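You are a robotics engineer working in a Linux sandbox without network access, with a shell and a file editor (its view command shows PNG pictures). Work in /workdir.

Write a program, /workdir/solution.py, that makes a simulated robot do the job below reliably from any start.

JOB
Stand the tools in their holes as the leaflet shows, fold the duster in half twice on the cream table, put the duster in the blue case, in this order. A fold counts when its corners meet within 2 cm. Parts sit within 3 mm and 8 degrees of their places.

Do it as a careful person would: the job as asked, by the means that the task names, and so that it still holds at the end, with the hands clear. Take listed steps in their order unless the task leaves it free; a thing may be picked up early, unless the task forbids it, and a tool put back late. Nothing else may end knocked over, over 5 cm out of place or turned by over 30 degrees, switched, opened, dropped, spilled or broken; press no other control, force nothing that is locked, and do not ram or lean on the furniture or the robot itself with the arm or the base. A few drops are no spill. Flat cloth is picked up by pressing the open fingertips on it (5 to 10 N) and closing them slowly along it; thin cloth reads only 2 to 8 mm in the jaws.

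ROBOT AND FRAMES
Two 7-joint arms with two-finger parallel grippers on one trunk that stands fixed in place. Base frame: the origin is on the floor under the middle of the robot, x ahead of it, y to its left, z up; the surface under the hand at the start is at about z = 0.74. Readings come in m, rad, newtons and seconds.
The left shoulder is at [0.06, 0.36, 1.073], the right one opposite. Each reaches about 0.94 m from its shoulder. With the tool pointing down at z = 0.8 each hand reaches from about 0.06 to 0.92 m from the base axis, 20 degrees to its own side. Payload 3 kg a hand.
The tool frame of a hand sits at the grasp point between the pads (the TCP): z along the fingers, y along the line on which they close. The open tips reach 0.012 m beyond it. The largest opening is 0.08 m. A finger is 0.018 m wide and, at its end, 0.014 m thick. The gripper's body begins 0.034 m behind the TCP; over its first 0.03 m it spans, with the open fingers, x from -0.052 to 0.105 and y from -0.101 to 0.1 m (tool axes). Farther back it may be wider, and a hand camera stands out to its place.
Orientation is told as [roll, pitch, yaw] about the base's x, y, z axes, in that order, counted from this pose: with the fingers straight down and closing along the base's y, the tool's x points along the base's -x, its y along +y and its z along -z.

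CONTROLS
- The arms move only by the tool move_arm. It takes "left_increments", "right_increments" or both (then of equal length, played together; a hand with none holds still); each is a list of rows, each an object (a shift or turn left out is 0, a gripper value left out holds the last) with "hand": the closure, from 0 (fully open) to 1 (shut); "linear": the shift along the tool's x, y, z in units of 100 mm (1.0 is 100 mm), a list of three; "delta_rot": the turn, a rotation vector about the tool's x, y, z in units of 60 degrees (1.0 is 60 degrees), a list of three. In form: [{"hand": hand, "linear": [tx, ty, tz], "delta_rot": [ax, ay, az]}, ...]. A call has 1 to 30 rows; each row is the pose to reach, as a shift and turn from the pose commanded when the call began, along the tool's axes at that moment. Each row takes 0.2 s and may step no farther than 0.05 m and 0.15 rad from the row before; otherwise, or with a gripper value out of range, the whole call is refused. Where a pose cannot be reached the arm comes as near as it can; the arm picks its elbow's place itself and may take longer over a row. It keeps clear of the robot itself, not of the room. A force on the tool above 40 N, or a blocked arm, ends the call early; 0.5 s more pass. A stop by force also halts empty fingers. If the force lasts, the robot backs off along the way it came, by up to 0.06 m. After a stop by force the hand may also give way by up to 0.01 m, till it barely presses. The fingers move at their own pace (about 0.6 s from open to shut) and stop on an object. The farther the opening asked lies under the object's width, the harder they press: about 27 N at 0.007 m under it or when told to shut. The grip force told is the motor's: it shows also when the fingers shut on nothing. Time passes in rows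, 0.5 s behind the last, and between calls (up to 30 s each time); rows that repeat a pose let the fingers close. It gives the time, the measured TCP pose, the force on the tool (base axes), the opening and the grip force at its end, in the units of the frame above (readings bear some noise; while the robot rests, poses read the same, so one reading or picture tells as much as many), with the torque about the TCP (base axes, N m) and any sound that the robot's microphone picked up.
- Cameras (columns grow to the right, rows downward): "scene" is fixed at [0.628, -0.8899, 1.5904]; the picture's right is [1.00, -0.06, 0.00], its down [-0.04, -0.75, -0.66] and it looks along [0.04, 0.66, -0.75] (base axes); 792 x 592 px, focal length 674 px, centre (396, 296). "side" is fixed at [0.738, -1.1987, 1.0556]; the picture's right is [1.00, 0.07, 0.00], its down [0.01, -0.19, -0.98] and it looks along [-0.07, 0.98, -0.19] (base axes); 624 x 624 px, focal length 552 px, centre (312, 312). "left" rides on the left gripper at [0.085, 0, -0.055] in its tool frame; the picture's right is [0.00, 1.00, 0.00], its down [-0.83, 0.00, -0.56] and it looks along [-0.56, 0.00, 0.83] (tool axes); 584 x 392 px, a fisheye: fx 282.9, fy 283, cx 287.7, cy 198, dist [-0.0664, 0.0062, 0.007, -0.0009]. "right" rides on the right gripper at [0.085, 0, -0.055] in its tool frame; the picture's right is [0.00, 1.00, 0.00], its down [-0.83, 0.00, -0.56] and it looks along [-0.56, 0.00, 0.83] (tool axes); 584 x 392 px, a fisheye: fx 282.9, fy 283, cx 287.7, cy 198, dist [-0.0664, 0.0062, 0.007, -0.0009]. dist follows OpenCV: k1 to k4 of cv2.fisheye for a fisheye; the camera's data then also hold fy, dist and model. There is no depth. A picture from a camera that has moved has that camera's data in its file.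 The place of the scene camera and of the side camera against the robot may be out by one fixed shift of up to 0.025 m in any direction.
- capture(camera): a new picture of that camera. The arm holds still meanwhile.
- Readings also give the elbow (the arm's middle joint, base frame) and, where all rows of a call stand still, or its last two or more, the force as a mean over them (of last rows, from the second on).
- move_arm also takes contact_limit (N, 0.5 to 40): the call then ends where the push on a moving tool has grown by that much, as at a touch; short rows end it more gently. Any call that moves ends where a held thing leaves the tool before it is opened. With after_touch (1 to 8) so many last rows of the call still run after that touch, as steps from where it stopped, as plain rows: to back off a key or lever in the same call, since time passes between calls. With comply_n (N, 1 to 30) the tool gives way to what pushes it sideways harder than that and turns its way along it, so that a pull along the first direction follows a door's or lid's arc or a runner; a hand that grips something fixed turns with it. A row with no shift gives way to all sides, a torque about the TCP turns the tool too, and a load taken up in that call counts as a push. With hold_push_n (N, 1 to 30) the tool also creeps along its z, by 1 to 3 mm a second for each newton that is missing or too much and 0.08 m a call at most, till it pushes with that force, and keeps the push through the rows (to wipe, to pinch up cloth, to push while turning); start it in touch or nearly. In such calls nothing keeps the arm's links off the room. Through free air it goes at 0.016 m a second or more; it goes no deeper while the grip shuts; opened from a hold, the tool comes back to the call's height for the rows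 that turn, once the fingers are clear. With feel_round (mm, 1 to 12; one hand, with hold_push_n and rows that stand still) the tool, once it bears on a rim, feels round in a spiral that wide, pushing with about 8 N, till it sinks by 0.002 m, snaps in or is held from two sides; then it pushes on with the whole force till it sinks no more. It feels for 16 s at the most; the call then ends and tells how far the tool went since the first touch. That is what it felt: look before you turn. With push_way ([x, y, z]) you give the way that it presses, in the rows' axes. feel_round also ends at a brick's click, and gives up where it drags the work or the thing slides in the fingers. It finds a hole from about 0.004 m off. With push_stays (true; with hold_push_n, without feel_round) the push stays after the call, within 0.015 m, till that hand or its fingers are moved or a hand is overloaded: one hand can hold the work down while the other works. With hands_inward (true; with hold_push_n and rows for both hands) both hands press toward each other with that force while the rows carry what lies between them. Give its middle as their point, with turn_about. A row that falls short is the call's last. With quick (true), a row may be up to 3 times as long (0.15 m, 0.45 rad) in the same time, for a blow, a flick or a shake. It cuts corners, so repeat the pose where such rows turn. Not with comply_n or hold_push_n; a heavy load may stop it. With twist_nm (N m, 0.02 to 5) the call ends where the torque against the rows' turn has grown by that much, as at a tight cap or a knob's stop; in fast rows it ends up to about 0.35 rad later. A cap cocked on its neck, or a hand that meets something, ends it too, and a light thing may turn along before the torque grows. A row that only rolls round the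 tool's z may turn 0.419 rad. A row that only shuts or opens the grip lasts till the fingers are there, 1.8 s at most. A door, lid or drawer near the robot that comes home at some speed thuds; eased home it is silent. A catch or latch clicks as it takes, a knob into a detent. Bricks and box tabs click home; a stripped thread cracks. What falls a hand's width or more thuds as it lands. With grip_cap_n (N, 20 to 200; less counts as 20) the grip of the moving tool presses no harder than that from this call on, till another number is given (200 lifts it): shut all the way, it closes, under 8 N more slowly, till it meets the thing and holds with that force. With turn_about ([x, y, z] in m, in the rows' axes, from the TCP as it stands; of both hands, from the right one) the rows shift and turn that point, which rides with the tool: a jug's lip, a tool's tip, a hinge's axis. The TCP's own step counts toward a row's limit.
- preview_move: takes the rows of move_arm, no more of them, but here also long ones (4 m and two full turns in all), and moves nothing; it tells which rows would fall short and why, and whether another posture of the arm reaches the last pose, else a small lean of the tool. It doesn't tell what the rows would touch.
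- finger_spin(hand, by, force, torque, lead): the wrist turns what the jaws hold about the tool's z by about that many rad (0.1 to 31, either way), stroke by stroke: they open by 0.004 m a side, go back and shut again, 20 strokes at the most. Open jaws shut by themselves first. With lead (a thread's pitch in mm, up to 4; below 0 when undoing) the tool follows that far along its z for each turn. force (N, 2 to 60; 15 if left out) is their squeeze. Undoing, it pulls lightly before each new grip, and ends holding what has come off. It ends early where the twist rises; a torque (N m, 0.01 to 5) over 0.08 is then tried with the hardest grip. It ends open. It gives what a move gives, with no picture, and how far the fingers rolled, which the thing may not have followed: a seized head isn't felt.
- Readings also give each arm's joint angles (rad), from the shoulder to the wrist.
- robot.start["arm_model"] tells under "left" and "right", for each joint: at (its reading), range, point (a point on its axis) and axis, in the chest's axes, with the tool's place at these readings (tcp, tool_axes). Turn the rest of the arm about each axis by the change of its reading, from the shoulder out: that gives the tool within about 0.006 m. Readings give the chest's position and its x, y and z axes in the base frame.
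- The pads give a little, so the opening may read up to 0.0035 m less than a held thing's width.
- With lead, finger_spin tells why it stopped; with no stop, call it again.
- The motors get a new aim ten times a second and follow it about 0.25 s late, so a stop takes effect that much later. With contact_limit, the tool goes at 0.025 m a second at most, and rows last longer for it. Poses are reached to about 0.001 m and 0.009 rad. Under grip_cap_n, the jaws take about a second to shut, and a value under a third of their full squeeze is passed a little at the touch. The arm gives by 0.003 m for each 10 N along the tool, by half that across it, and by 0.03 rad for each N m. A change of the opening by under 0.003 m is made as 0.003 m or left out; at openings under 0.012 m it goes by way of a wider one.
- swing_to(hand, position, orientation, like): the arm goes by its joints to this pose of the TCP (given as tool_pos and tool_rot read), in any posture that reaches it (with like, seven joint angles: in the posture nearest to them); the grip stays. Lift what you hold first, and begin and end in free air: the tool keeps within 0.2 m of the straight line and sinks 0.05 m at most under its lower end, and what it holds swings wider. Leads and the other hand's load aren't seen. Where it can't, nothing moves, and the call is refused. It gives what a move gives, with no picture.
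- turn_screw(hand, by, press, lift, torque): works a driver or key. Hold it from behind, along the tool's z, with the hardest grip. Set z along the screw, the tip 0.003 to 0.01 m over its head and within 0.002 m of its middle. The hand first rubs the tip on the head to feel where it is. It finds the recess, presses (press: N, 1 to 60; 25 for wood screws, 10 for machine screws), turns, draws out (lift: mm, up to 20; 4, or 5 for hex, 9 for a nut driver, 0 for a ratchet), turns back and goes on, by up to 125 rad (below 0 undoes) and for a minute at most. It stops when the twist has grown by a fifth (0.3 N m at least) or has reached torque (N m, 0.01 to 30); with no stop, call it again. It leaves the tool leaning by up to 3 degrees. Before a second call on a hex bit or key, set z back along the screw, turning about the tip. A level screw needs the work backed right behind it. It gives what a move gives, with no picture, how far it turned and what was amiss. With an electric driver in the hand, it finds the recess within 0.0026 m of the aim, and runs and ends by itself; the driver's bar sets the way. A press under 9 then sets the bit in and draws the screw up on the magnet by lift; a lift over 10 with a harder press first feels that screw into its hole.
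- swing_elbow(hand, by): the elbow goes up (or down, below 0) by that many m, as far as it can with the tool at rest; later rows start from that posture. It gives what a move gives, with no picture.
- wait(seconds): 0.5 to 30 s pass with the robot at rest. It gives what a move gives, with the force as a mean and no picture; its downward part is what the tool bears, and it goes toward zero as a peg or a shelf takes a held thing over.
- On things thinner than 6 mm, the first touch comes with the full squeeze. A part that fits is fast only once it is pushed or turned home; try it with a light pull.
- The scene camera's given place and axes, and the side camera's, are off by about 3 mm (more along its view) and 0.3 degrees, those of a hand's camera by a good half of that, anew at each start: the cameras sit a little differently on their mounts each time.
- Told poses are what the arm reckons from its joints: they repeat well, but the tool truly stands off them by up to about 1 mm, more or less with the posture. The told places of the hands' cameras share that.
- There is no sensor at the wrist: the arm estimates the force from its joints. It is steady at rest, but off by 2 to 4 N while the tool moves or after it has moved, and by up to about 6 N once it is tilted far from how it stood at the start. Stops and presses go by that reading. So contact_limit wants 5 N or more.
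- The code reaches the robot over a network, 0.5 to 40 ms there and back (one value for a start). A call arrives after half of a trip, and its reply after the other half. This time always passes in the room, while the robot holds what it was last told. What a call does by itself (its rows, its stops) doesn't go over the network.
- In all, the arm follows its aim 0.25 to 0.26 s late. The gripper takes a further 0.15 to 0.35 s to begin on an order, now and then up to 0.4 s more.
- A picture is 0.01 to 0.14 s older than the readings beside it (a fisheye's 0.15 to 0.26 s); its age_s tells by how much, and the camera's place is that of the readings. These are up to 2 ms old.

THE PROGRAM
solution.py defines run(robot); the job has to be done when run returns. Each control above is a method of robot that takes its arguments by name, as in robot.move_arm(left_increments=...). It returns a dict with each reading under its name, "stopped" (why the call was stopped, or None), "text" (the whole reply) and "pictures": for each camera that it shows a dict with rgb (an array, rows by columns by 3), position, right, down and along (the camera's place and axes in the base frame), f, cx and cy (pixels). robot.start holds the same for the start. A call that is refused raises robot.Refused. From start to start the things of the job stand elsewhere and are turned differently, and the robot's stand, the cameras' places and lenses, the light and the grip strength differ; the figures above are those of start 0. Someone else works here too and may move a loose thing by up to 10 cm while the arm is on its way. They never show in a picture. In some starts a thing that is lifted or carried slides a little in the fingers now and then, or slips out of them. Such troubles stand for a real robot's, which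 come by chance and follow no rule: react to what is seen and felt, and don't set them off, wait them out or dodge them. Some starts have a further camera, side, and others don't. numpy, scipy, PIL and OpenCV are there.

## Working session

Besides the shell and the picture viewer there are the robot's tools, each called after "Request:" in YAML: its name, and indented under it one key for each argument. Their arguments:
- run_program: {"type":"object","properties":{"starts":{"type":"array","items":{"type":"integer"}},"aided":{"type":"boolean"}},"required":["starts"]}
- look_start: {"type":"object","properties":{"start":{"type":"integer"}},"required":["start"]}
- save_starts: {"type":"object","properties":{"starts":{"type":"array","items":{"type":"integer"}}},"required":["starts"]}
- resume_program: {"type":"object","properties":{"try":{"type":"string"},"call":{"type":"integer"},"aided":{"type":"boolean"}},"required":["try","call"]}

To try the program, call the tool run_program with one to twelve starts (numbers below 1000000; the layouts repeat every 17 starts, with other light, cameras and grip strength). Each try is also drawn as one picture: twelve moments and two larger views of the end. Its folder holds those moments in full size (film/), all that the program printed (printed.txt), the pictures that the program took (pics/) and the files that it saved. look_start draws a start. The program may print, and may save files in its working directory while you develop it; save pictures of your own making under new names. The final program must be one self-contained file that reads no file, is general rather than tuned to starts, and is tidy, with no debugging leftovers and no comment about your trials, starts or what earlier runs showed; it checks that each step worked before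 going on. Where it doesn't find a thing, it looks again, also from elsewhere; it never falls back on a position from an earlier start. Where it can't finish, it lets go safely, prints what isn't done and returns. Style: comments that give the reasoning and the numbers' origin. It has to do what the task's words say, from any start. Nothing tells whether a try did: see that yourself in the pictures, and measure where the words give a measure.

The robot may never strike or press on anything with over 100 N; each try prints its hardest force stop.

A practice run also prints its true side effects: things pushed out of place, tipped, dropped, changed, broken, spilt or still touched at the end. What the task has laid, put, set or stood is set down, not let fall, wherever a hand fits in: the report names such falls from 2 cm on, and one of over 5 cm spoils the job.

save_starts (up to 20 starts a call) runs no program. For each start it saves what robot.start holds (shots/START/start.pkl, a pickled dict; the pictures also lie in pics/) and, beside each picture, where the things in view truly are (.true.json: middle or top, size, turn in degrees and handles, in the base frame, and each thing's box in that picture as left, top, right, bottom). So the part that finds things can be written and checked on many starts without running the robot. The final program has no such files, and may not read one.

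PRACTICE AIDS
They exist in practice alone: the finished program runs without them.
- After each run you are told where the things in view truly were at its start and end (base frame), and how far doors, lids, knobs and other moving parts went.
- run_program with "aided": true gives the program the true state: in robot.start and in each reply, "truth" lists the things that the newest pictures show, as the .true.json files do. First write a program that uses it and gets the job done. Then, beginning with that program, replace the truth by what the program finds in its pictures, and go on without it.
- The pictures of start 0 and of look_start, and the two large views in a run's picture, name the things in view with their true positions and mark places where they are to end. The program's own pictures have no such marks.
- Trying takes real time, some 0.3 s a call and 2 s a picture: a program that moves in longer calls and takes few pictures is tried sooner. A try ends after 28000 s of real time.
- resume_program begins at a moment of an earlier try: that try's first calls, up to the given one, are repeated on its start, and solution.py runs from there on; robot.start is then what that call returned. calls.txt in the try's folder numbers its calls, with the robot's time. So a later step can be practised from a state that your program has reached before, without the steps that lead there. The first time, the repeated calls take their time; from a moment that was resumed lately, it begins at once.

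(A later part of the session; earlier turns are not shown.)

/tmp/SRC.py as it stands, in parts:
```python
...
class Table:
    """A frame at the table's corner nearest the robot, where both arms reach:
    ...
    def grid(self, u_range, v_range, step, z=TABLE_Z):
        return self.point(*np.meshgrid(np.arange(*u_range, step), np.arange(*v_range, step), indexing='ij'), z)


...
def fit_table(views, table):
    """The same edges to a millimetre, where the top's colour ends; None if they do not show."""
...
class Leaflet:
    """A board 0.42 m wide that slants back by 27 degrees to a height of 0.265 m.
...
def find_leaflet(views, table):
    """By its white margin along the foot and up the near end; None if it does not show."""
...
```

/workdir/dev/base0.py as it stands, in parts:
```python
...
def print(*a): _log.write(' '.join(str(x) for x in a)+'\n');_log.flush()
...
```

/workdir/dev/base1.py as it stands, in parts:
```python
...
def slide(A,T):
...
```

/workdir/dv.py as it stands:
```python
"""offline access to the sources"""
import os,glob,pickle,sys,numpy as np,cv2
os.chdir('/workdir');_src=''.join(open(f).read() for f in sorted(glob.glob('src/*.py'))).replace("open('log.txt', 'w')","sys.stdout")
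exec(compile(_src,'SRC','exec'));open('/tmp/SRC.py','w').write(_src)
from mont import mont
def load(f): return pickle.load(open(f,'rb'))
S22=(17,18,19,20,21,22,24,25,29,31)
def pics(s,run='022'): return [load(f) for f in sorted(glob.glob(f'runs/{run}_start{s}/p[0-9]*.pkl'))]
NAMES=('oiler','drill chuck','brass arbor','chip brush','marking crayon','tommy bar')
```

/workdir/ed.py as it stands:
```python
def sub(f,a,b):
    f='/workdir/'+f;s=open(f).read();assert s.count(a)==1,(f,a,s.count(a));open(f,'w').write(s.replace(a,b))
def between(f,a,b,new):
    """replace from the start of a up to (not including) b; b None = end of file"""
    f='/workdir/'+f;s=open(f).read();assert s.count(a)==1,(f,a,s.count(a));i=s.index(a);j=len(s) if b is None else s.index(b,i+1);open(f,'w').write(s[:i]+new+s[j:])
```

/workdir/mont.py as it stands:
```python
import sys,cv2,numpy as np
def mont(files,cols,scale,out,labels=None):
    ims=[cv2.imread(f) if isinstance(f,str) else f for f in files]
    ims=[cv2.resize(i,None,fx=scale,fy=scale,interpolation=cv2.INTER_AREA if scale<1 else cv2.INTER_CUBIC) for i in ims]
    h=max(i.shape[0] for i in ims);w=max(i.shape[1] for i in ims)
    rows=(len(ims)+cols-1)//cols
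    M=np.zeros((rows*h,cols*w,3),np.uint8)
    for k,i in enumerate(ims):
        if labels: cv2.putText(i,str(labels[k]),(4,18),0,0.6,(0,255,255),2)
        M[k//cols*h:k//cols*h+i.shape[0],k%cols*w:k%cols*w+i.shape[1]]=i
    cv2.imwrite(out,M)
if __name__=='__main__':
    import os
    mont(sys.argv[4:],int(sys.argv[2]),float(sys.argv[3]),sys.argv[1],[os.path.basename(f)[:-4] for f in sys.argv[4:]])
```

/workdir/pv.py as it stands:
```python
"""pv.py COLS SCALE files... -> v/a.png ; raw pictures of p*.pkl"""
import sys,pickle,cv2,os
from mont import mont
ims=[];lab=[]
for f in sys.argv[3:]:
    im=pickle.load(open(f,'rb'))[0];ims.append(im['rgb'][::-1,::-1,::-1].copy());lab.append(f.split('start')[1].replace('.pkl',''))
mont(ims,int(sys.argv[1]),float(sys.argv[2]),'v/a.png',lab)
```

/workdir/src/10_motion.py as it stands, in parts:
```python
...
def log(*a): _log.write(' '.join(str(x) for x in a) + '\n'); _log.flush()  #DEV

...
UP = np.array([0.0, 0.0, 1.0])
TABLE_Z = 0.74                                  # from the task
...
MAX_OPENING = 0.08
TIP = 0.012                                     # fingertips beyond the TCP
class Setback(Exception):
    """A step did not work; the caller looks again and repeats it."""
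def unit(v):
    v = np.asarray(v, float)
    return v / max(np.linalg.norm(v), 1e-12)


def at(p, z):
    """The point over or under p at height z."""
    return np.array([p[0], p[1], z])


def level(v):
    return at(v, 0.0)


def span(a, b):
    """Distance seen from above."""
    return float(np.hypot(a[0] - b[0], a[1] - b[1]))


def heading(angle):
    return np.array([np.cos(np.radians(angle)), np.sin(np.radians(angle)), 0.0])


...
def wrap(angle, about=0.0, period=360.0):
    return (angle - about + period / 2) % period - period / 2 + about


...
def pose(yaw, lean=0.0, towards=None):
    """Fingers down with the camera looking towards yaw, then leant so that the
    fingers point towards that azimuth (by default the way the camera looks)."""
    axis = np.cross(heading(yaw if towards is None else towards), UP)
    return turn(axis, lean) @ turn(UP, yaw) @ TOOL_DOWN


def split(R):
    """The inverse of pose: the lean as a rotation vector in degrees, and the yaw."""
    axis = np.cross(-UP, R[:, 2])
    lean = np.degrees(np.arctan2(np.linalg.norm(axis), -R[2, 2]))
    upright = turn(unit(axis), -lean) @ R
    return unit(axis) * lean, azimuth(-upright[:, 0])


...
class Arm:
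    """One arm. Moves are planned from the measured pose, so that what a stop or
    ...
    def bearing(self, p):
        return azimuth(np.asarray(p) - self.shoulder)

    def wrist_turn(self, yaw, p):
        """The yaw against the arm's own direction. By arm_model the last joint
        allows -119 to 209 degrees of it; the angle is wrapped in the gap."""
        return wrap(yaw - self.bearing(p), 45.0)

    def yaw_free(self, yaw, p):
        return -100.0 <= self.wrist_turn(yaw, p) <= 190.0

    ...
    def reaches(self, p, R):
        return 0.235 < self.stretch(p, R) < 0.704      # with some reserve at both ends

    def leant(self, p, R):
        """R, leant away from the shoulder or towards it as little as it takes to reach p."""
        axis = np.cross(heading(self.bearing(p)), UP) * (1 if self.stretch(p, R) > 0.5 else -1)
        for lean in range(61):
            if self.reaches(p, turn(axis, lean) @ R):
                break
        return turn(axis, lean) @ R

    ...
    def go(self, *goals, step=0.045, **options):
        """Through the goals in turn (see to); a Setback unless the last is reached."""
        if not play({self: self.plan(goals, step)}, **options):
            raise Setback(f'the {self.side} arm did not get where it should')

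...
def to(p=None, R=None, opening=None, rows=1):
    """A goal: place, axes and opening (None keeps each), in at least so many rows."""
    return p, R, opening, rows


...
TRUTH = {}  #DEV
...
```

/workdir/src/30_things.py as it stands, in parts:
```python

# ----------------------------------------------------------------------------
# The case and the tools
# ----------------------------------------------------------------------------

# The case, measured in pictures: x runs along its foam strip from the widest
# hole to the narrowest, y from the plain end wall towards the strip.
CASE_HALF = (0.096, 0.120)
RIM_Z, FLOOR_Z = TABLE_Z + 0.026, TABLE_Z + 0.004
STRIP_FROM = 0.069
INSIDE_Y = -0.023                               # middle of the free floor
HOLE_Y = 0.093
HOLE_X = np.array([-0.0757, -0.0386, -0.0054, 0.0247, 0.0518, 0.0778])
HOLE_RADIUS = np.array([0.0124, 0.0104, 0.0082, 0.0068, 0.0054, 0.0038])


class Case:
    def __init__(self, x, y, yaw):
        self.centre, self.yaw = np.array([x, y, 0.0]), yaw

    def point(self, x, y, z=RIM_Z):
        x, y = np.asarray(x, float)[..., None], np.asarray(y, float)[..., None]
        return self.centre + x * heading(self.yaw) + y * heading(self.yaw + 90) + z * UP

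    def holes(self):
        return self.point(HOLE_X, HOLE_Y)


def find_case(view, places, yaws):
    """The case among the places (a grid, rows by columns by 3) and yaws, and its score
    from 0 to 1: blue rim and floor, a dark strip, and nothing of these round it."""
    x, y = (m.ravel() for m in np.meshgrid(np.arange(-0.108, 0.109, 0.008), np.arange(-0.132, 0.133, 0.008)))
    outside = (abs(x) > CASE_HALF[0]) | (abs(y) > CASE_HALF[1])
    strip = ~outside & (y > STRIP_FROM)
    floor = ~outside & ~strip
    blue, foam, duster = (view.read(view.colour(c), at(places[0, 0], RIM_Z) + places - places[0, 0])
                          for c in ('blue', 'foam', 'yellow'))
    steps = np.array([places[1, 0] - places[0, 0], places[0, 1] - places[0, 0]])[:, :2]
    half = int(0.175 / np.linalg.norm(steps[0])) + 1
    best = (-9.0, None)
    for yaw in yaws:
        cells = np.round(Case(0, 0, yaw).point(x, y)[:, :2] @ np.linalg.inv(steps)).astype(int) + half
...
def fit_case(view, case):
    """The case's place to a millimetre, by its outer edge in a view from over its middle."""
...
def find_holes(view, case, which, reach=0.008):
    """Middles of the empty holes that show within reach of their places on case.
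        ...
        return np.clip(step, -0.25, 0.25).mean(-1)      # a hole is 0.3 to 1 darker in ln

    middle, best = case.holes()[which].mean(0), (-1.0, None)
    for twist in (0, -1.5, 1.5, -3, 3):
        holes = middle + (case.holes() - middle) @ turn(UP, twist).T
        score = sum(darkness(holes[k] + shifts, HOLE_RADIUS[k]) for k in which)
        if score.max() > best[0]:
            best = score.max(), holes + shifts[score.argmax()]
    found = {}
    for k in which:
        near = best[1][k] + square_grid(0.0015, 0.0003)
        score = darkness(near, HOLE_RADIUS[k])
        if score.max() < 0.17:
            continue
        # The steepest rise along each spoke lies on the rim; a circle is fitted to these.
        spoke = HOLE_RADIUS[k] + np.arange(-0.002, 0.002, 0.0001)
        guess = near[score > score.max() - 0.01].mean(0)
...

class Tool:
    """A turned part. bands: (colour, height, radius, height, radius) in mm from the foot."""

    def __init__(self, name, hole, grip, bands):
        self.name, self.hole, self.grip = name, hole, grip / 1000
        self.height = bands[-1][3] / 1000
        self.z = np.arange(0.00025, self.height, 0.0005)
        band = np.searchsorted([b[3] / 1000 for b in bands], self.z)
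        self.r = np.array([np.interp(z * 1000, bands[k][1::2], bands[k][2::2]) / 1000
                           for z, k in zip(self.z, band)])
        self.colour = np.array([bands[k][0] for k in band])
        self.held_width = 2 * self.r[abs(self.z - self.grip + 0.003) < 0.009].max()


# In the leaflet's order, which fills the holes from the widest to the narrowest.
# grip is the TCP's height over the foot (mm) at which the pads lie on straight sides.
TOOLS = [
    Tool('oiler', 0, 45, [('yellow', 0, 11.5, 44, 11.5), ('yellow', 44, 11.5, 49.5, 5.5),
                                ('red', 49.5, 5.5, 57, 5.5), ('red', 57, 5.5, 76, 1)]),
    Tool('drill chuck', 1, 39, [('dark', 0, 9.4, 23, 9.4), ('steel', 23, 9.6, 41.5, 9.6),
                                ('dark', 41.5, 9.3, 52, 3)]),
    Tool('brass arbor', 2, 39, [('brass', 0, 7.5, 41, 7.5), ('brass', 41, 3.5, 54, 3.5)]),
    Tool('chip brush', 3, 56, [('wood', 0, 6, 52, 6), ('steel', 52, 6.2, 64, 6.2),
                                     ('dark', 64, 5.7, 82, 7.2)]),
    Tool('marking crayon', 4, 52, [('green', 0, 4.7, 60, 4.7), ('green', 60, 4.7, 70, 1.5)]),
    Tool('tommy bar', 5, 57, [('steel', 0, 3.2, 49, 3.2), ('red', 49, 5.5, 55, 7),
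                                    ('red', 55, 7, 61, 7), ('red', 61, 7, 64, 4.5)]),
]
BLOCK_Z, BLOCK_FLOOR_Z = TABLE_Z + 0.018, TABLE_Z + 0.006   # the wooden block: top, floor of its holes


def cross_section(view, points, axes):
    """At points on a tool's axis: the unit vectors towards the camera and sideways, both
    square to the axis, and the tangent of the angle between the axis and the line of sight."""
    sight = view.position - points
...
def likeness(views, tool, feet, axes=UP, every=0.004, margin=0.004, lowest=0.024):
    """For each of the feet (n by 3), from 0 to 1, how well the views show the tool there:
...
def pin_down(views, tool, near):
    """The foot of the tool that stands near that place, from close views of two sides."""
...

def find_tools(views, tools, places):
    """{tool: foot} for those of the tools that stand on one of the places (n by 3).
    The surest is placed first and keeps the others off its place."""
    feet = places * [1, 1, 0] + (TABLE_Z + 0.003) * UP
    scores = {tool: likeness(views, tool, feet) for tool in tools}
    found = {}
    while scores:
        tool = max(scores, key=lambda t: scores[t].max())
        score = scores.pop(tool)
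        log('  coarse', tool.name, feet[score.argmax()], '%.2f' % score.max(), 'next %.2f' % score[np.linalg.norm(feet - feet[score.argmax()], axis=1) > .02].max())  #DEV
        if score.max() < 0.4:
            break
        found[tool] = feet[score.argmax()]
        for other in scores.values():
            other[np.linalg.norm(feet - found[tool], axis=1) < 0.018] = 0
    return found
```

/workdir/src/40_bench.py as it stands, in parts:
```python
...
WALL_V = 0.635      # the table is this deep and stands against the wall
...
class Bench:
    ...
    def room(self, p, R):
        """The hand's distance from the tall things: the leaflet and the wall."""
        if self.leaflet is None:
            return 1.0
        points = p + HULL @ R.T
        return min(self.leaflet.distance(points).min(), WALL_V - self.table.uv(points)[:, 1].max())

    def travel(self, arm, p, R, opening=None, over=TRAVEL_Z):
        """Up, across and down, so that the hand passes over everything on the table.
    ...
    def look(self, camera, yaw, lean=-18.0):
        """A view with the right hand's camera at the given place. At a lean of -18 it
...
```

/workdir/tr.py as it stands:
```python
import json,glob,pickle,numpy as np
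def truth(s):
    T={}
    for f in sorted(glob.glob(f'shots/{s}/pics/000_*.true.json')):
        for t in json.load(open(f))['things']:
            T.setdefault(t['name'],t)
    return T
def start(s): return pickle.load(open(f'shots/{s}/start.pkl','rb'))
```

Request:
run_program:
  starts: [0,1,3,4,6,8]
  aided: true

```text
start 0: the program ran to its end; ended at 61 s after 25 calls; force stops 1, the hardest at 40 N; side effects: none; picture: runs/025_start0/film.png
truly, at the start (base frame, m): blue case middle [0.539, -0.242, 0.753], turned 122.0 degrees; oiler middle [0.638, 0.034, 0.778], turned -115.0 degrees; drill chuck middle [0.712, -0.083, 0.766], turned 164.0 degrees; brass arbor middle [0.765, -0.104, 0.767], turned 131.0 degrees; chip brush middle [0.583, -0.033, 0.787], turned -45.0 degrees; marking crayon middle [0.677, -0.127, 0.781], turned -45.0 degrees; tommy bar middle [0.631, -0.081, 0.778], turned -45.0 degrees; duster middle [0.742, -0.396, 0.761], its own corners [[0.752, -0.294, 0.741], [0.797, -0.377, 0.741], [0.753, -0.467, 0.789], [0.679, -0.347, 0.75]], 22% lying open; cream table top [0.993, -0.47, 0.74], turned -45.0 degrees; blue case inside top [0.558, -0.23, 0.744], turned 122.0 degrees; tool block middle [0.641, -0.091, 0.749], turned -45.0 degrees
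truly, at the end (base frame, m): blue case middle [0.539, -0.242, 0.753], turned 122.0 degrees; oiler middle [0.638, 0.034, 0.778], turned -115.0 degrees; drill chuck middle [0.712, -0.083, 0.766], turned 164.0 degrees; brass arbor middle [0.765, -0.104, 0.767], turned 131.0 degrees; chip brush middle [0.583, -0.033, 0.787], turned -45.0 degrees; marking crayon middle [0.677, -0.127, 0.781], turned -45.0 degrees; tommy bar middle [0.631, -0.081, 0.778], turned -45.0 degrees; duster middle [0.742, -0.396, 0.761], its own corners [[0.752, -0.294, 0.741], [0.797, -0.377, 0.741], [0.753, -0.467, 0.789], [0.679, -0.347, 0.75]], 22% lying open; cream table top [0.993, -0.47, 0.74], turned -45.0 degrees; blue case inside top [0.558, -0.23, 0.744], turned 122.0 degrees; blue work t-shirt middle [1.004, -0.569, 0.784], its own corners (two of the hem, then the upper outer ends) [[0.944, -0.64, 0.743], [0.999, -0.549, 0.742], [1.034, -0.714, 0.752], [0.914, -0.575, 0.741]], the middle of its top edge [1.103, -0.515, 0.745], 12% lying open

start 1: the program ran to its end; ended at 198 s after 136 calls; force stops 0; side effects: care brush on the floor; picture: runs/025_start1/film.png
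truly, at the start (base frame, m): blue case middle [0.568, -0.175, 0.753], turned -147.0 degrees; oiler middle [0.672, 0.031, 0.778], turned 37.0 degrees; drill chuck middle [0.724, -0.018, 0.766], turned 129.0 degrees; brass arbor middle [0.653, 0.096, 0.767], turned 30.0 degrees; chip brush middle [0.583, 0.038, 0.787], turned -45.0 degrees; marking crayon middle [0.677, -0.056, 0.781], turned -45.0 degrees; tommy bar middle [0.631, -0.011, 0.778], turned -45.0 degrees; duster middle [0.742, -0.326, 0.761], its own corners [[0.752, -0.223, 0.741], [0.797, -0.306, 0.741], [0.753, -0.396, 0.789], [0.679, -0.277, 0.75]], 22% lying open; cream table top [0.993, -0.4, 0.74], turned -45.0 degrees; blue case inside top [0.555, -0.155, 0.744], turned -147.0 degrees; tool block middle [0.641, -0.02, 0.749], turned -45.0 degrees
truly, at the end (base frame, m): blue case middle [0.568, -0.175, 0.753], turned -147.0 degrees; oiler middle [0.779, -0.187, 0.752], turned 50.0 degrees; drill chuck middle [0.724, -0.018, 0.766], turned 129.0 degrees; brass arbor middle [0.654, 0.094, 0.767], turned 30.0 degrees; chip brush middle [0.257, 0.371, 0.007], turned -130.0 degrees; marking crayon middle [0.676, -0.062, 0.763], turned 37.0 degrees; tommy bar middle [0.595, -0.029, 0.746], turned -140.0 degrees; duster middle [0.742, -0.326, 0.761], its own corners [[0.752, -0.223, 0.741], [0.797, -0.306, 0.741], [0.753, -0.396, 0.789], [0.679, -0.277, 0.75]], 22% lying open; cream table top [0.993, -0.4, 0.74], turned -45.0 degrees; blue case inside top [0.555, -0.155, 0.744], turned -147.0 degrees; tool block middle [0.641, -0.02, 0.749], turned -45.0 degrees; leaflet middle [1.0, -0.128, 0.873], turned -44.0 degrees

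start 3: the program ran to its end; ended at 212 s after 142 calls; force stops 0; side effects: none; picture: runs/025_start3/film.png
truly, at the start (base frame, m): blue case middle [0.455, -0.21, 0.753], turned 31.0 degrees; oiler middle [0.58, -0.033, 0.778], turned -86.0 degrees; drill chuck middle [0.467, 0.01, 0.766], turned -67.0 degrees; brass arbor middle [0.588, 0.136, 0.767], turned -123.0 degrees; chip brush middle [0.497, -0.022, 0.787], turned -45.0 degrees; marking crayon middle [0.591, -0.117, 0.781], turned -45.0 degrees; tommy bar middle [0.546, -0.071, 0.778], turned -45.0 degrees; duster middle [0.61, -0.317, 0.759], its own corners [[0.64, -0.204, 0.744], [0.671, -0.294, 0.741], [0.599, -0.395, 0.741], [0.489, -0.349, 0.741]], 29% lying open; cream table top [0.887, -0.435, 0.74], turned -45.0 degrees; blue case inside top [0.467, -0.23, 0.744], turned 31.0 degrees; tool block middle [0.555, -0.081, 0.749], turned -45.0 degrees
truly, at the end (base frame, m): blue case middle [0.455, -0.21, 0.753], turned 31.0 degrees; oiler middle [0.489, -0.086, 0.804], turned -86.0 degrees; drill chuck middle [0.468, 0.012, 0.766], turned -67.0 degrees; brass arbor middle [0.437, -0.042, 0.748], turned -70.0 degrees; chip brush middle [0.436, -0.106, 0.807], turned -46.0 degrees; marking crayon middle [0.609, -0.197, 0.745], turned 83.0 degrees; tommy bar middle [0.497, -0.066, 0.746], turned 41.0 degrees; duster middle [0.61, -0.317, 0.759], its own corners [[0.64, -0.204, 0.744], [0.671, -0.294, 0.741], [0.599, -0.395, 0.741], [0.489, -0.349, 0.741]], 28% lying open; cream table top [0.887, -0.435, 0.74], turned -45.0 degrees; blue case inside top [0.467, -0.23, 0.744], turned 31.0 degrees; tool block middle [0.555, -0.08, 0.749], turned -46.0 degrees

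start 4: the program ran to its end; ended at 214 s after 148 calls; force stops 0; side effects: none; picture: runs/025_start4/film.png
truly, at the start (base frame, m): blue case middle [0.447, -0.242, 0.753], turned -46.0 degrees; oiler middle [0.524, -0.049, 0.784], turned -44.0 degrees; drill chuck middle [0.635, -0.088, 0.766], turned 68.0 degrees; brass arbor middle [0.616, -0.138, 0.773], turned -44.0 degrees; chip brush middle [0.499, -0.025, 0.787], turned -44.0 degrees; marking crayon middle [0.595, -0.117, 0.781], turned -44.0 degrees; tommy bar middle [0.548, -0.073, 0.778], turned -44.0 degrees; duster middle [0.62, -0.355, 0.755], its own corners [[0.659, -0.246, 0.741], [0.687, -0.33, 0.741], [0.621, -0.457, 0.741], [0.51, -0.356, 0.741]], 33% lying open; cream table top [0.923, -0.47, 0.74], turned -45.0 degrees; blue case inside top [0.43, -0.258, 0.744], turned -46.0 degrees; tool block middle [0.558, -0.082, 0.749], turned -44.0 degrees; leaflet middle [0.941, -0.218, 0.873], turned -50.0 degrees
truly, at the end (base frame, m): blue case middle [0.447, -0.242, 0.753], turned -46.0 degrees; oiler middle [0.482, -0.092, 0.773], turned -45.0 degrees; drill chuck middle [0.533, -0.112, 0.759], turned 149.0 degrees; brass arbor middle [0.636, -0.159, 0.758], turned 136.0 degrees; chip brush middle [0.501, -0.042, 0.799], turned -50.0 degrees; marking crayon middle [0.539, -0.258, 0.761], turned -59.0 degrees; tommy bar middle [0.544, -0.073, 0.778], turned -45.0 degrees; duster middle [0.62, -0.355, 0.755], its own corners [[0.659, -0.246, 0.741], [0.687, -0.33, 0.741], [0.621, -0.457, 0.741], [0.51, -0.356, 0.741]], 33% lying open; cream table top [0.923, -0.47, 0.74], turned -45.0 degrees; blue case inside top [0.43, -0.258, 0.744], turned -46.0 degrees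; tool block middle [0.558, -0.082, 0.749], turned -44.0 degrees; leaflet middle [0.941, -0.218, 0.873], turned -50.0 degrees

start 6: the program ran to its end; ended at 214 s after 145 calls; force stops 0; side effects: care oiler on the floor; picture: runs/025_start6/film.png
truly, at the start (base frame, m): blue case middle [0.444, -0.255, 0.753], turned 57.0 degrees; oiler middle [0.454, -0.042, 0.778], turned -15.0 degrees; drill chuck middle [0.633, -0.075, 0.766], turned 101.0 degrees; brass arbor middle [0.527, -0.13, 0.767], turned 3.0 degrees; chip brush middle [0.477, 0.003, 0.787], turned -45.0 degrees; marking crayon middle [0.571, -0.091, 0.781], turned -45.0 degrees; tommy bar middle [0.525, -0.046, 0.778], turned -45.0 degrees; duster middle [0.665, -0.304, 0.76], its own corners [[0.668, -0.208, 0.745], [0.714, -0.284, 0.741], [0.705, -0.365, 0.768], [0.573, -0.279, 0.745]], 21% lying open; cream table top [0.887, -0.435, 0.74], turned -45.0 degrees; blue case inside top [0.463, -0.267, 0.744], turned 57.0 degrees; tool block middle [0.535, -0.055, 0.749], turned -45.0 degrees
truly, at the end (base frame, m): blue case middle [0.444, -0.255, 0.753], turned 57.0 degrees; oiler middle [0.283, -0.273, 0.012], turned 81.0 degrees; drill chuck middle [0.283, -0.187, 0.75], turned -29.0 degrees; brass arbor middle [0.382, -0.202, 0.793], turned 2.0 degrees; chip brush middle [0.496, 0.027, 0.762], turned -29.0 degrees; marking crayon middle [0.398, -0.188, 0.771], turned 178.0 degrees; tommy bar middle [0.439, -0.097, 0.746], turned -34.0 degrees; duster middle [0.665, -0.304, 0.76], its own corners [[0.668, -0.208, 0.745], [0.714, -0.284, 0.741], [0.705, -0.365, 0.768], [0.573, -0.279, 0.745]], 21% lying open; cream table top [0.887, -0.435, 0.74],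 turned -45.0 degrees; blue case inside top [0.463, -0.267, 0.744], turned 57.0 degrees; tool block middle [0.535, -0.055, 0.749], turned -45.0 degrees

start 8: the program ran to its end; ended at 212 s after 142 calls; force stops 0; side effects: care chalk on the floor; care bar on the floor; picture: runs/025_start8/film.png
truly, at the start (base frame, m): blue case middle [0.442, -0.234, 0.753], turned 143.0 degrees; oiler middle [0.424, -0.027, 0.778], turned 161.0 degrees; drill chuck middle [0.5, -0.062, 0.766], turned 56.0 degrees; brass arbor middle [0.599, -0.105, 0.767], turned -112.0 degrees; chip brush middle [0.522, 0.025, 0.787], turned -45.0 degrees; marking crayon middle [0.617, -0.069, 0.781], turned -45.0 degrees; tommy bar middle [0.572, -0.024, 0.778], turned -45.0 degrees; duster middle [0.624, -0.335, 0.756], its own corners [[0.644, -0.23, 0.749], [0.683, -0.308, 0.741], [0.647, -0.399, 0.741], [0.51, -0.345, 0.749]], 32% lying open; cream table top [0.887, -0.435, 0.74], turned -45.0 degrees; blue case inside top [0.456, -0.216, 0.744], turned 143.0 degrees; tool block middle [0.581, -0.033, 0.749], turned -45.0 degrees; leaflet middle [0.915, -0.163, 0.873], turned -44.0 degrees
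truly, at the end (base frame, m): blue case middle [0.442, -0.234, 0.753], turned 143.0 degrees; oiler middle [0.414, -0.412, 0.752], turned 140.0 degrees; drill chuck middle [0.532, -0.077, 0.75], turned 61.0 degrees; brass arbor middle [0.599, -0.106, 0.767], turned -112.0 degrees; chip brush middle [0.617, 0.076, 0.747], turned -175.0 degrees; marking crayon middle [0.203, -0.681, 0.005], turned -21.0 degrees; tommy bar middle [0.033, -0.551, 0.006], turned 120.0 degrees; duster middle [0.624, -0.335, 0.756], its own corners [[0.644, -0.23, 0.749], [0.683, -0.308, 0.741], [0.647, -0.399, 0.741], [0.51, -0.345, 0.749]], 32% lying open; cream table top [0.887, -0.435, 0.74], turned -45.0 degrees; blue case inside top [0.456, -0.216, 0.744], turned 143.0 degrees; tool block middle [0.58, -0.033, 0.749], turned -45.0 degrees; leaflet middle [0.915, -0.163, 0.873], turned -44.0 degrees
```

```bash
cd /workdir; grep -v "^case\|coarse" runs/025_start0/log.txt | cut -c1-200; grep -h "fail\|^\[" runs/025_start[1-9]/log.txt | cut -c1-200; for s in 1 3 4 6 8; do n=$(grep SEARCH runs/025_start$s/log.txt | cut -d' ' -f2); printf "runs/025_start$s/p%03d.pkl " $((n+1)); done > /tmp/l; python pv.py 3 .85 $(cat /tmp/l)
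```

```text
HULL 30 0.015199999999999991 [-0.6  1.2  2.4] (array([-21.3421, -21.3611,   0.    ]), -44.580648114858306) stopped in row 26 (right hand): the force on the tool passed its limit at 40 N (the readings 
HULL 45 0.03210000000000002 [ 1.7  1.5 -1.4] (array([-31.5439, -31.4964,   0.    ]), -45.159400497880924) stopped in row 23 (right hand): the force on the tool changed by as much as was asked; the com
HULL 55 0.05049999999999999 [-0.1  0.   1.4] (array([-38.8471, -39.1023,   0.    ]), -44.97217169244774) stopped in row 17 (right hand): the force on the tool changed by as much as was asked; the comm
HULL -55 0.017100000000000004 [0.1 1.5 1.2] (array([-38.7774, -38.8486,   0.    ]), 134.85115794677498) stopped in row 26 (right hand): the force on the tool changed by as much as was asked; the comma
HULL -65 0.027900000000000036 [0.8 0.5 1.7] (array([-45.8506, -45.6304,   0.    ]), 134.91629300532912) stopped in row 23 (right hand): the force on the tool changed by as much as was asked; the comma
HULL -75 0.09089999999999998 [ 1.3  0.3 -0.5] (array([-53.4584, -52.9312,   0.    ]), 134.6103372496228) stopped in row 11 (right hand): the arm was blocked (forearm on something outside); the command
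fail the hand met something over the drill chuck
[59] ! right p [ 0.3412 -0.2395  0.884 ] off [ 0.0185  0.0286 -0.001 ] ang 0.1 q [-0.525 -0.742  1.182  3.032  1.566  0.798 -1.77 ] F [0.1 1.6 0.7] time: 59.0
fail the right arm did not get where it should
```

View /workdir/v/a.png

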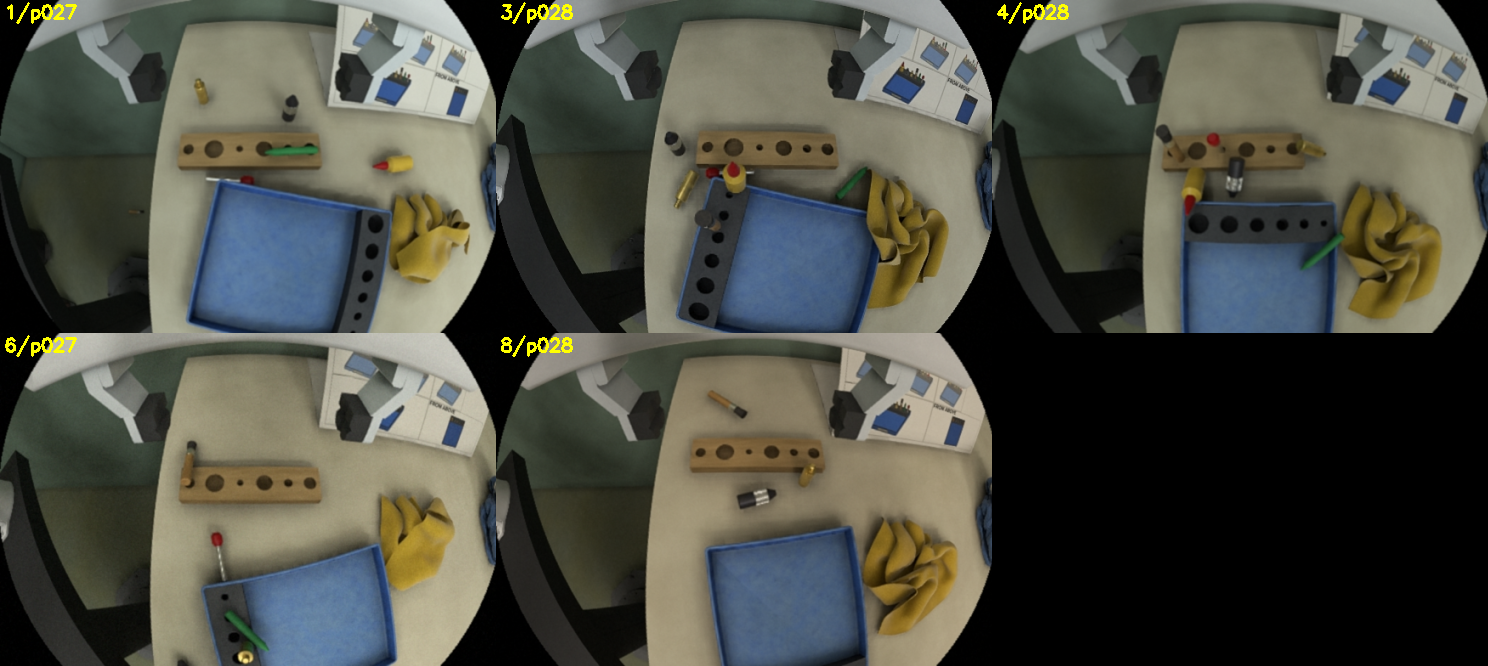

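```bash
cd /workdir
python - <<'E'
from ed import *
between('src/30_things.py','class Tool:','BLOCK_Z, BLOCK_FLOOR_Z','''class Tool:
    """A turned part. bands: (colour, height, radius, height, radius) in mm from the foot.
    grips: heights of the TCP over the foot (mm) at which the pads lie on straight sides."""

    def __init__(self, name, hole, grips, bands):
        self.name, self.hole, self.grips = name, hole, np.array(grips) / 1000
        self.height = bands[-1][3] / 1000
        self.z = np.arange(0.00025, self.height, 0.0005)
        band = np.searchsorted([b[3] / 1000 for b in bands], self.z)
        self.r = np.array([np.interp(z * 1000, bands[k][1::2], bands[k][2::2]) / 1000
                           for z, k in zip(self.z, band)])
        self.colour = np.array([bands[k][0] for k in band])
        self.opening = 2 * self.r.max() + 0.012     # 6 mm of play a side while the fingers pass it

    def width_at(self, rise):
        """What the pads meet: they reach from 12 mm below the TCP to 5 mm above it."""
        return 2 * self.r[(self.z > rise - TIP) & (self.z < rise + 0.005)].max(initial=0.0)


# In the leaflet's order, which fills the holes from the widest to the narrowest.
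# The shapes are measured in close pictures.
TOOLS = [
    Tool('oiler', 0, (45, 48), [('yellow', 0, 11.5, 44, 11.5), ('yellow', 44, 11.5, 49.5, 5.5),
                                ('red', 49.5, 5.5, 57, 5.5), ('red', 57, 5.5, 76, 1)]),
    Tool('drill chuck', 1, (27, 31, 35, 40, 45), [('dark', 0, 9.4, 23, 9.4), ('steel', 23, 9.6, 41.5, 9.6),
                                                  ('dark', 41.5, 9.3, 52, 3)]),
    Tool('brass arbor', 2, (27, 31, 35, 40, 45), [('brass', 0, 7.5, 41, 7.5), ('brass', 41, 3.5, 54, 3.5)]),
    Tool('chip brush', 3, (51, 56, 61), [('wood', 0, 6, 52, 6), ('steel', 52, 6.2, 64, 6.2),
                                         ('dark', 64, 5.7, 82, 7.2)]),
    Tool('marking crayon', 4, (40, 45, 50, 56), [('green', 0, 4.7, 60, 4.7), ('green', 60, 4.7, 70, 1.5)]),
    Tool('tommy bar', 5, (35, 39, 58), [('steel', 0, 3.2, 49, 3.2), ('red', 49, 5.5, 55, 7),
                                        ('red', 55, 7, 61, 7), ('red', 61, 7, 64, 4.5)]),
]
''')
between('src/30_things.py','def find_tools(','    found = {}','''def find_tools(views, tools, places, ruled_out):
    """{tool: foot} for those of the tools that stand on one of the places (n by 3), but not
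    at a (tool, place) of ruled_out. The surest is placed first and keeps the others off."""
    feet = places * [1, 1, 0] + (TABLE_Z + 0.003) * UP
    scores = {tool: likeness(views, tool, feet) for tool in tools}
    for tool, place in ruled_out:
        if tool in scores:
            scores[tool][np.linalg.norm((feet - place)[:, :2], axis=1) < 0.012] *= 0.7
''')
open('src/50_tools.py','w').write('''

# ----------------------------------------------------------------------------
# Step 1: the tools
# ----------------------------------------------------------------------------

HOLE_FLOOR_Z = TABLE_Z + 0.006
CARRY_Z = 0.85      # a carried tool's foot: over the tallest of the others even if it slides by 2 cm
HOVER_Z = 0.865     # the empty hand's TCP: the fingertips are 25 mm over the tallest tool


def tip_depth(lean):
    """How far the fingertips' lowest edge lies under the TCP; a finger is 0.018 m wide."""
    return TIP * np.cos(np.radians(lean)) + 0.009 * abs(np.sin(np.radians(lean)))


def hand_clearance(p, R, opening, standing):
    """The least gap between the hand at (p, R) and standing tools, given as (tool, foot).
    The box that the task gives for the palm is filled only by the palm proper, a step
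    behind it and the narrow camera; the fingers spread outwards towards the palm."""
    if not standing:
        return 1.0
    radius = np.concatenate([tool.r[::-6] for tool, _ in standing])
    x, y, z = ((np.vstack([foot + tool.z[::-6, None] * UP for tool, foot in standing]) - p) @ R).T
    rim = radius * abs(R[2, 0])     # by so much a leaning palm comes nearer to a top's edge
    outer = opening / 2 + 0.015 + 0.7 * np.clip(-z, 0, None)
    return min(np.max([abs(x - middle) - half_x - radius, abs(y) - half_y - radius, z + back - rim], axis=0).min()
               for middle, half_x, half_y, back in ((0, 0.035, 0.101, 0.034), (0, 0.052, 0.101, 0.04),
                                                    (0.06, 0.045, 0.035, 0.036), (0, 0.011, outer, -TIP)))


class ToolStep:
    def __init__(self, bench):
        self.bench, self.arm = bench, bench.right
        self.waiting = {}       # {tool: foot} of the tools that are not yet in their holes
        self.ruled_out = []     # (tool, place) where a close look did not show that tool
        self.done = []

    def seat(self, tool):
        return at(self.bench.case.holes()[tool.hole], HOLE_FLOOR_Z)

    def others(self, tool):
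        return [(t, self.seat(t)) for t in self.done] + [item for item in self.waiting.items() if item[0] is not tool]

    def search(self, shift=0.0):
        """Finds the tools that are still to be moved, in views from three sides."""
        bench, table = self.bench, self.bench.table
        views = [bench.look(table.point(u + shift, v + shift, z), table.yaw + yaw, lean) for u, v, z, yaw, lean in
                 ((-0.02, 0.31, 1.02, 0, -10), (0.14, 0.22, 1.05, 90, -15), (0.30, 0.29, 1.04, 180, -10))]
        bench.table = fit_table(views, table) or table
        bench.leaflet = find_leaflet(views, table) or bench.leaflet
        places = table.grid((0.003, 0.42), (0.003, WALL_V), 0.003).reshape(-1, 3)
        for tool in self.done:
            places = places[np.linalg.norm((places - self.seat(tool))[:, :2], axis=1) > 0.018]
        self.waiting = find_tools(views, [t for t in TOOLS if t not in self.done], places, self.ruled_out)

    def best_yaw(self, tool, p, lean, bonus=lambda yaw: 0):
        """The yaw that leaves the hand at p the most room, as (worth, yaw).
        5 mm are room enough; beyond that an easy wrist counts for more."""
        bench, arm, others, best = self.bench, self.arm, self.others(tool), (-1.0, None)
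        high = at(p, CARRY_Z + 0.045)
        for yaw in range(0, 360, 10):
            R = pose(yaw, lean)
            if arm.yaw_free(yaw, p) and arm.reaches(p, R) and arm.reaches(high, R):
                worth = min(hand_clearance(p, R, tool.opening, others), 0.005,
                            bench.room(p, R) - 0.003, bench.room(high, R) - 0.003)
                worth += bonus(yaw) - 3e-6 * abs(arm.wrist_turn(yaw, p) - 30)
                best = max(best, (worth, yaw), key=lambda b: b[0])
        return best

    def lowest_at_hole(self, rise, lean):
        """The TCP's height with the tool home, or with the fingertips just over the strip."""
        return max(HOLE_FLOOR_Z + rise, RIM_Z + tip_depth(lean) + 0.001)

    def yaw_at_hole(self, tool, rise, lean):
        seat = self.seat(tool)

        def hole_in_sight(yaw):
            """The camera, behind the hand, should not have a seated tool before the hole."""
            return -0.002 * any(unit(seat - self.seat(t)) @ heading(yaw) > 0.75 for t in self.done)

        return self.best_yaw(tool, at(seat, self.lowest_at_hole(rise, lean)), lean, hole_in_sight)

    def plan_grip(self, tool, foot):
        """How to hold the tool so that the hand clears its neighbours both where it stands and
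        at its hole: (TCP over the foot, lean, yaw). The hand leans only about the line on which
        it closes, which leaves the tool upright. A deep grip is best: it outlasts a slide."""
        best = (-0.5, None)
        for lean in (0, 10, -10, 20, -20, 30, -30, -40):
            for rise in tool.grips:
                cost = 0.25 * min(rise - tool.grips[0], 0.015) + 3e-5 * abs(lean)
                own_top = (tool.height - rise) * np.cos(np.radians(lean)) + tool.r[-1] * abs(np.sin(np.radians(lean)))
                if own_top > 0.0315 or 0.022 - cost < best[0]:
                    continue    # its top would meet the palm, or this grip cannot be the best
                pick, yaw = self.best_yaw(tool, foot + rise * UP, lean)
                place = self.yaw_at_hole(tool, rise, lean)[0]
                worth = pick + place + 4 * min(pick, place, 0.003) - cost
                if worth > best[0]:
                    best = worth, (rise, lean, yaw)
                    dev = pick, place  #DEV
        if best[1] is None:
            raise Setback(f'the {tool.name} is out of reach')
        log('grip', tool.name, '%.3f %d %d' % best[1], 'room %.4f %.4f' % dev)  #DEV
        return best[1]

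    def close_views(self, p, last_yaw):
        """Two views at a right angle from over p, which shows between the fingers."""
        bench, arm, p = self.bench, self.arm, at(p, HOVER_Z)

        def nearest(wanted, period):
            clear = [a for a in range(0, 360, 10) if arm.yaw_free(a, p) and bench.room(p, arm.leant(p, pose(a))) > 0.008]
            return min(clear or [arm.bearing(p)],
                       key=lambda a: abs(wrap(a - wanted, 0, period)) + 0.02 * abs(arm.wrist_turn(a, p) - 45))

        views, last_yaw = [], nearest(last_yaw, 360)
        for yaw in (nearest(last_yaw + 90, 180), last_yaw):
            bench.travel(arm, p, arm.leant(p, pose(yaw)), MAX_OPENING, over=HOVER_Z)
            views.append(bench.view(arm))
        return views

    def pick(self, tool):
        """Takes the standing tool; returns the TCP's height over its foot and the hand's lean."""
        bench, arm, near = self.bench, self.arm, self.waiting[tool]
        views = self.close_views(near, self.plan_grip(tool, near)[2])
        foot = pin_down(views, tool, near)
        alike = [likeness([view], tool, foot[None], UP, 0.002, 0.002)[0] for view in views]
        log('pin', tool.name, foot, np.round(alike, 2), TRUTH.get(tool.name, {}).get('centre'))  #DEV
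        if np.mean(alike) < 0.6 or min(alike) < 0.3:
            self.ruled_out.append((tool, near))
            raise Setback(f'the {tool.name} is not where it seemed to be')
        rise, lean, yaw = self.plan_grip(tool, foot)
        p, R = foot + rise * UP, pose(yaw, lean)
        bench.travel(arm, at(p, HOVER_Z + 0.01), R, tool.opening, over=HOVER_Z)
        arm.go(to(at(p, foot[2] + tool.height + 0.022), R, rows=3))
        # A fingertip may come down on the block or the case; the grip is then that much higher.
        slow = at(p, max(p[2], RIM_Z + tip_depth(lean) + 0.004))
        if not arm.attempt(to(slow, R, rows=8), to(p, R, rows=1 + int((slow[2] - p[2]) / 0.003)), contact_limit=6):
            log('touch', arm.p - p, arm.force)  #DEV
            if arm.p[2] - foot[2] > tool.grips[-1]:
                raise Setback(f'the hand met something over the {tool.name}')
            p = at(p, arm.p[2] + 0.002)
        arm.attempt(to(p, R), to(opening=0.0), to())
        rise = arm.p[2] - foot[2]
        log('grasp', arm.width, arm.p - p, arm.force)  #DEV
        if abs(arm.width + 0.0005 - tool.width_at(rise)) > 0.0035:
            raise Setback(f'the {tool.name} is not between the pads')
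        del self.waiting[tool]
        arm.attempt(to(arm.p + 0.02 * UP, rows=3), to(at(arm.p, CARRY_Z + rise)), step=0.03)
        return rise, lean

    def check_held(self, tool):
        if self.arm.width < 0.003:      # the thinnest part of any tool reads 0.006
            raise Setback(f'the {tool.name} has slipped out')

    def sight_hole(self, tool, rise, R):
        """Hovers over the tool's hole and measures it afresh: the case may have been moved."""
        bench, arm = self.bench, self.arm
        hole = bench.case.holes()[tool.hole]
        bench.travel(arm, at(hole, CARRY_Z + rise), R, over=CARRY_Z + rise)
        holes = find_holes(bench.view(arm), bench.case, [t.hole for t in TOOLS if t not in self.done])
        log('holes', {k: np.round((h - bench.case.holes()[k])[:2] * 1000, 1) for k, h in holes.items()})  #DEV
        T = TRUTH.get(tool.name); T and log('inhand', tool.name.split()[-1], np.round((arm.p - rise * UP + tool.height / 2 * UP - T['centre']) * 1000, 1), T['tilt'], arm.width)  #DEV
        if tool.hole not in holes:
            return None
        bench.case.centre += level(holes[tool.hole] - hole)
        return holes[tool.hole]

    def insert(self, tool, hole, rise, lean, R):
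        """Lowers the held tool into the hole. True if it was felt to go in."""
        arm, on_rim = self.arm, RIM_Z + rise
        arm.go(to(at(hole, on_rim + 0.035), R, rows=2))     # a tool that has slid hangs lower
        arm.attempt(to(at(hole, on_rim + 0.008), R, rows=6), to(at(hole, on_rim - 0.004), R, rows=5),
                    to(at(hole, self.lowest_at_hole(rise, lean)), R, rows=5), contact_limit=5)
        stop = arm.p[2]
        log('down', 'foot %.4f' % (arm.p[2] - rise), arm.force, arm.width, (arm.p - hole)[:2])  #DEV
        self.check_held(tool)
        if stop < on_rim - 0.007:
            return True
        arm.attempt(to(rows=10), hold_push_n=6, feel_round=3, push_way=(arm.R.T @ -UP).tolist())
        log('feel', 'foot %.4f' % (arm.p[2] - rise), arm.force, arm.width, (arm.p - hole)[:2], arm.stopped)  #DEV
        return arm.p[2] < stop - 0.007

    def let_go(self, tool):
        arm = self.arm
        arm.attempt(to(opening=max(tool.opening, arm.width)), to(), to())
        arm.attempt(to(arm.p + 0.03 * UP, rows=3), to(at(arm.p, max(HOVER_Z, arm.p[2]) + 0.03)), to(opening=MAX_OPENING))

    def empty_holes(self):
        """The tools whose holes show empty in a view square to the strip."""
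        bench, arm = self.bench, self.arm
        for _ in range(2):
            middle = bench.case.holes().mean(0)
            yaw = min((bench.case.yaw + 90, bench.case.yaw - 90), key=lambda a: abs(arm.wrist_turn(a, middle) - 45))
            view = bench.look(at(middle, 0.99), yaw)
            case, contrast = fit_case(view, bench.case)
            if contrast > 0.4 and span(case.centre, bench.case.centre) < 0.008:
                break
            bench.find_case()
        log('empty', contrast, span(case.centre, bench.case.centre))  #DEV
        return [t for t in TOOLS if find_holes(view, bench.case, [t.hole], 0.004)]

    def move(self, tool):
        rise, lean = self.pick(tool)
        for _ in range(3):
            self.check_held(tool)
            yaw = self.yaw_at_hole(tool, rise, lean)[1]
            R = pose(self.arm.bearing(self.seat(tool)) if yaw is None else yaw, lean)
            hole = self.sight_hole(tool, rise, R)
            if hole is not None:
                break
            log('CASE LOST')  #DEV
            self.bench.find_case()
        else:
            raise Setback(f'the hole for the {tool.name} does not show')
        felt = self.insert(tool, hole, rise, lean, R)
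        self.let_go(tool)
        # A tool that has slid in the fingers stops early although it is home; a picture tells.
        if not felt and tool in self.empty_holes():
            raise Setback(f'the {tool.name} did not go into its hole')
        self.done.append(tool)

    def run(self):
        self.search()
        for tool in TOOLS:
            for attempt in range(4):
                try:
                    if tool not in self.waiting:
                        raise Setback(f'the {tool.name} was not found')
                    self.move(tool)
                    break
                except Setback as setback:
                    log('SETBACK %.0f' % self.arm.time, setback)  #DEV
                    self.let_go(tool)
                    self.search(0.02 * (attempt % 2))
        log('FINAL', [t.name for t in self.empty_holes()])  #DEV
''')
E
cat > /tmp/a.py <<'E'
from dv import *
import dv,time
from tr import truth
U=np.array([1,-1,0])/2**.5;V=np.array([1,1,0])/2**.5
L={}
for f in glob.glob('runs/02[2345]_start*/p00[1-9].pkl'):
    s=int(f.split('start')[1].split('/')[0])%17
    T=load(f)[1]
    if 'leaflet' in T:L[s]=T['leaflet']
out=[];dv.log=lambda *a:out.append(' '.join(map(str,a[2:])).replace('room ','').replace('0.00','').replace('0.0',''))
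for s in range(17):
    T=truth(s);b=Bench.__new__(Bench);b.right=Arm(None,'right')
    b.table=Table(np.array(T['cream table']['top'])-.656*U-.326*V,-45);b.case=Case(*T['blue case']['centre'][:2],T['blue case']['yaw'])
    l=L[s];b.leaflet=Leaflet(Case(*l['centre'][:2],l['yaw']).point(-.21,-.0965),l['yaw'])
    st=ToolStep(b);st.waiting={t:at(T[t.name]['centre'],T[t.name]['foot_top_z'][0]) for t in TOOLS}
    t0=time.time()
    for t in TOOLS:
        st.plan_grip(t,st.waiting[t]);del st.waiting[t];st.done.append(t)
    print(s,' | '.join(out),'%.1fs'%(time.time()-t0));out.clear()
E
python - < /tmp/a.py
```

```text
0 45 0 90 49 50 | 31 10 210 44 47 | 27 0 340 48 48 | 51 0 60 50 48 | 45 20 50 50 47 | 35 20 60 50 47 0.6s
1 45 -10 50 50 50 | 45 10 140 48 50 | 27 -10 80 50 50 | 51 0 70 50 50 | 45 20 60 50 50 | 35 20 60 50 50 0.7s
2 45 -20 70 50 50 | 31 -20 340 43 30 | 27 0 70 50 45 | 51 0 60 50 45 | 45 -20 50 50 30 | 35 -20 60 50 30 1.0s
3 45 -10 40 49 50 | 27 30 340 47 46 | 27 0 70 50 47 | 51 0 70 50 47 | 50 10 50 50 45 | 35 20 60 50 46 0.8s
4 48 10 110 48 50 | 27 20 200 46 48 | 27 20 120 48 48 | 51 0 70 50 48 | 45 20 80 49 47 | 35 20 150 47 48 0.8s
5 45 20 30 49 50 | 45 10 350 48 49 | 45 0 10 48 49 | 51 0 80 50 49 | 45 20 140 48 48 | 35 20 190 46 48 1.1s
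6 45 20 70 50 47 | 27 -20 40 50 30 | 27 10 60 50 45 | 51 0 70 50 46 | 45 20 60 50 41 | 35 20 60 50 44 0.8s
7 45 0 60 50 50 | 27 10 70 50 50 | 27 10 10 48 50 | 51 0 70 50 50 | 45 20 60 50 50 | 35 20 60 50 50 0.4s
8 45 0 70 50 50 | 27 10 60 50 48 | 35 10 60 50 47 | 51 -30 70 50 48 | 56 -10 50 50 27 | 35 -40 60 50 -12 0.8s
9 45 -20 70 50 50 | 45 10 330 -19 49 | 27 -10 50 50 47 | 51 0 70 50 49 | 45 20 140 48 48 | 35 20 180 47 47 0.9s
10 48 -10 340 47 50 | 27 -20 10 43 28 | 27 20 220 45 48 | 51 0 70 50 48 | 45 20 50 50 47 | 35 20 60 50 47 1.1s
11 45 10 90 50 50 | 45 10 100 47 49 | 45 0 40 49 49 | 51 0 80 50 49 | 45 20 150 47 48 | 35 20 190 46 48 1.1s
12 45 -10 50 47 50 | 27 10 70 50 46 | 27 30 60 50 46 | 51 0 70 50 46 | 45 20 50 50 46 | 35 20 60 50 46 0.8s
13 45 0 0 48 50 | 31 20 100 46 50 | 27 0 60 50 50 | 51 0 70 50 50 | 45 20 50 50 50 | 35 20 60 50 49 0.6s
14 45 0 220 45 50 | 45 0 180 29 32 | 27 10 70 50 49 | 51 0 70 50 49 | 50 10 320 47 48 | 35 20 170 47 48 0.8s
15 45 10 60 50 48 | 27 20 60 50 46 | 27 10 50 50 46 | 51 0 70 50 46 | 45 20 60 50 45 | 35 20 60 50 45 0.6s
16 45 0 50 50 50 | 27 10 190 46 50 | 27 0 70 50 50 | 51 0 70 50 50 | 45 20 60 50 50 | 35 20 60 50 50 0.5s
```

```bash
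cd /workdir; python - <<'E'
import cv2,glob
from mont import mont
a=cv2.imread('shots/0/pics/000_scene.png')[0:160,270:430]
b=cv2.imread('shots/0/pics/000_side.png')
ims=[cv2.resize(a,(480,480),interpolation=cv2.INTER_CUBIC),cv2.resize(b[130:370,60:300],(480,480),interpolation=cv2.INTER_CUBIC)]
f=sorted(glob.glob('runs/025_start0/film/*'));print(f)
c=cv2.imread(f[9]);ims.append(cv2.resize(c[100:560,200:660],(480,480)))
mont(ims,3,1,'v/a.png')
E
```

```text
['runs/025_start0/film/00_0s.png', 'runs/025_start0/film/01_5s.png', 'runs/025_start0/film/02_14s.png', 'runs/025_start0/film/03_20s.png', 'runs/025_start0/film/04_27s.png', 'runs/025_start0/film/05_34s.png', 'runs/025_start0/film/06_34s.png', 'runs/025_start0/film/07_41s.png', 'runs/025_start0/film/08_46s.png', 'runs/025_start0/film/09_54s.png', 'runs/025_start0/film/10_60s.png', 'runs/025_start0/film/11_61s.png']
```

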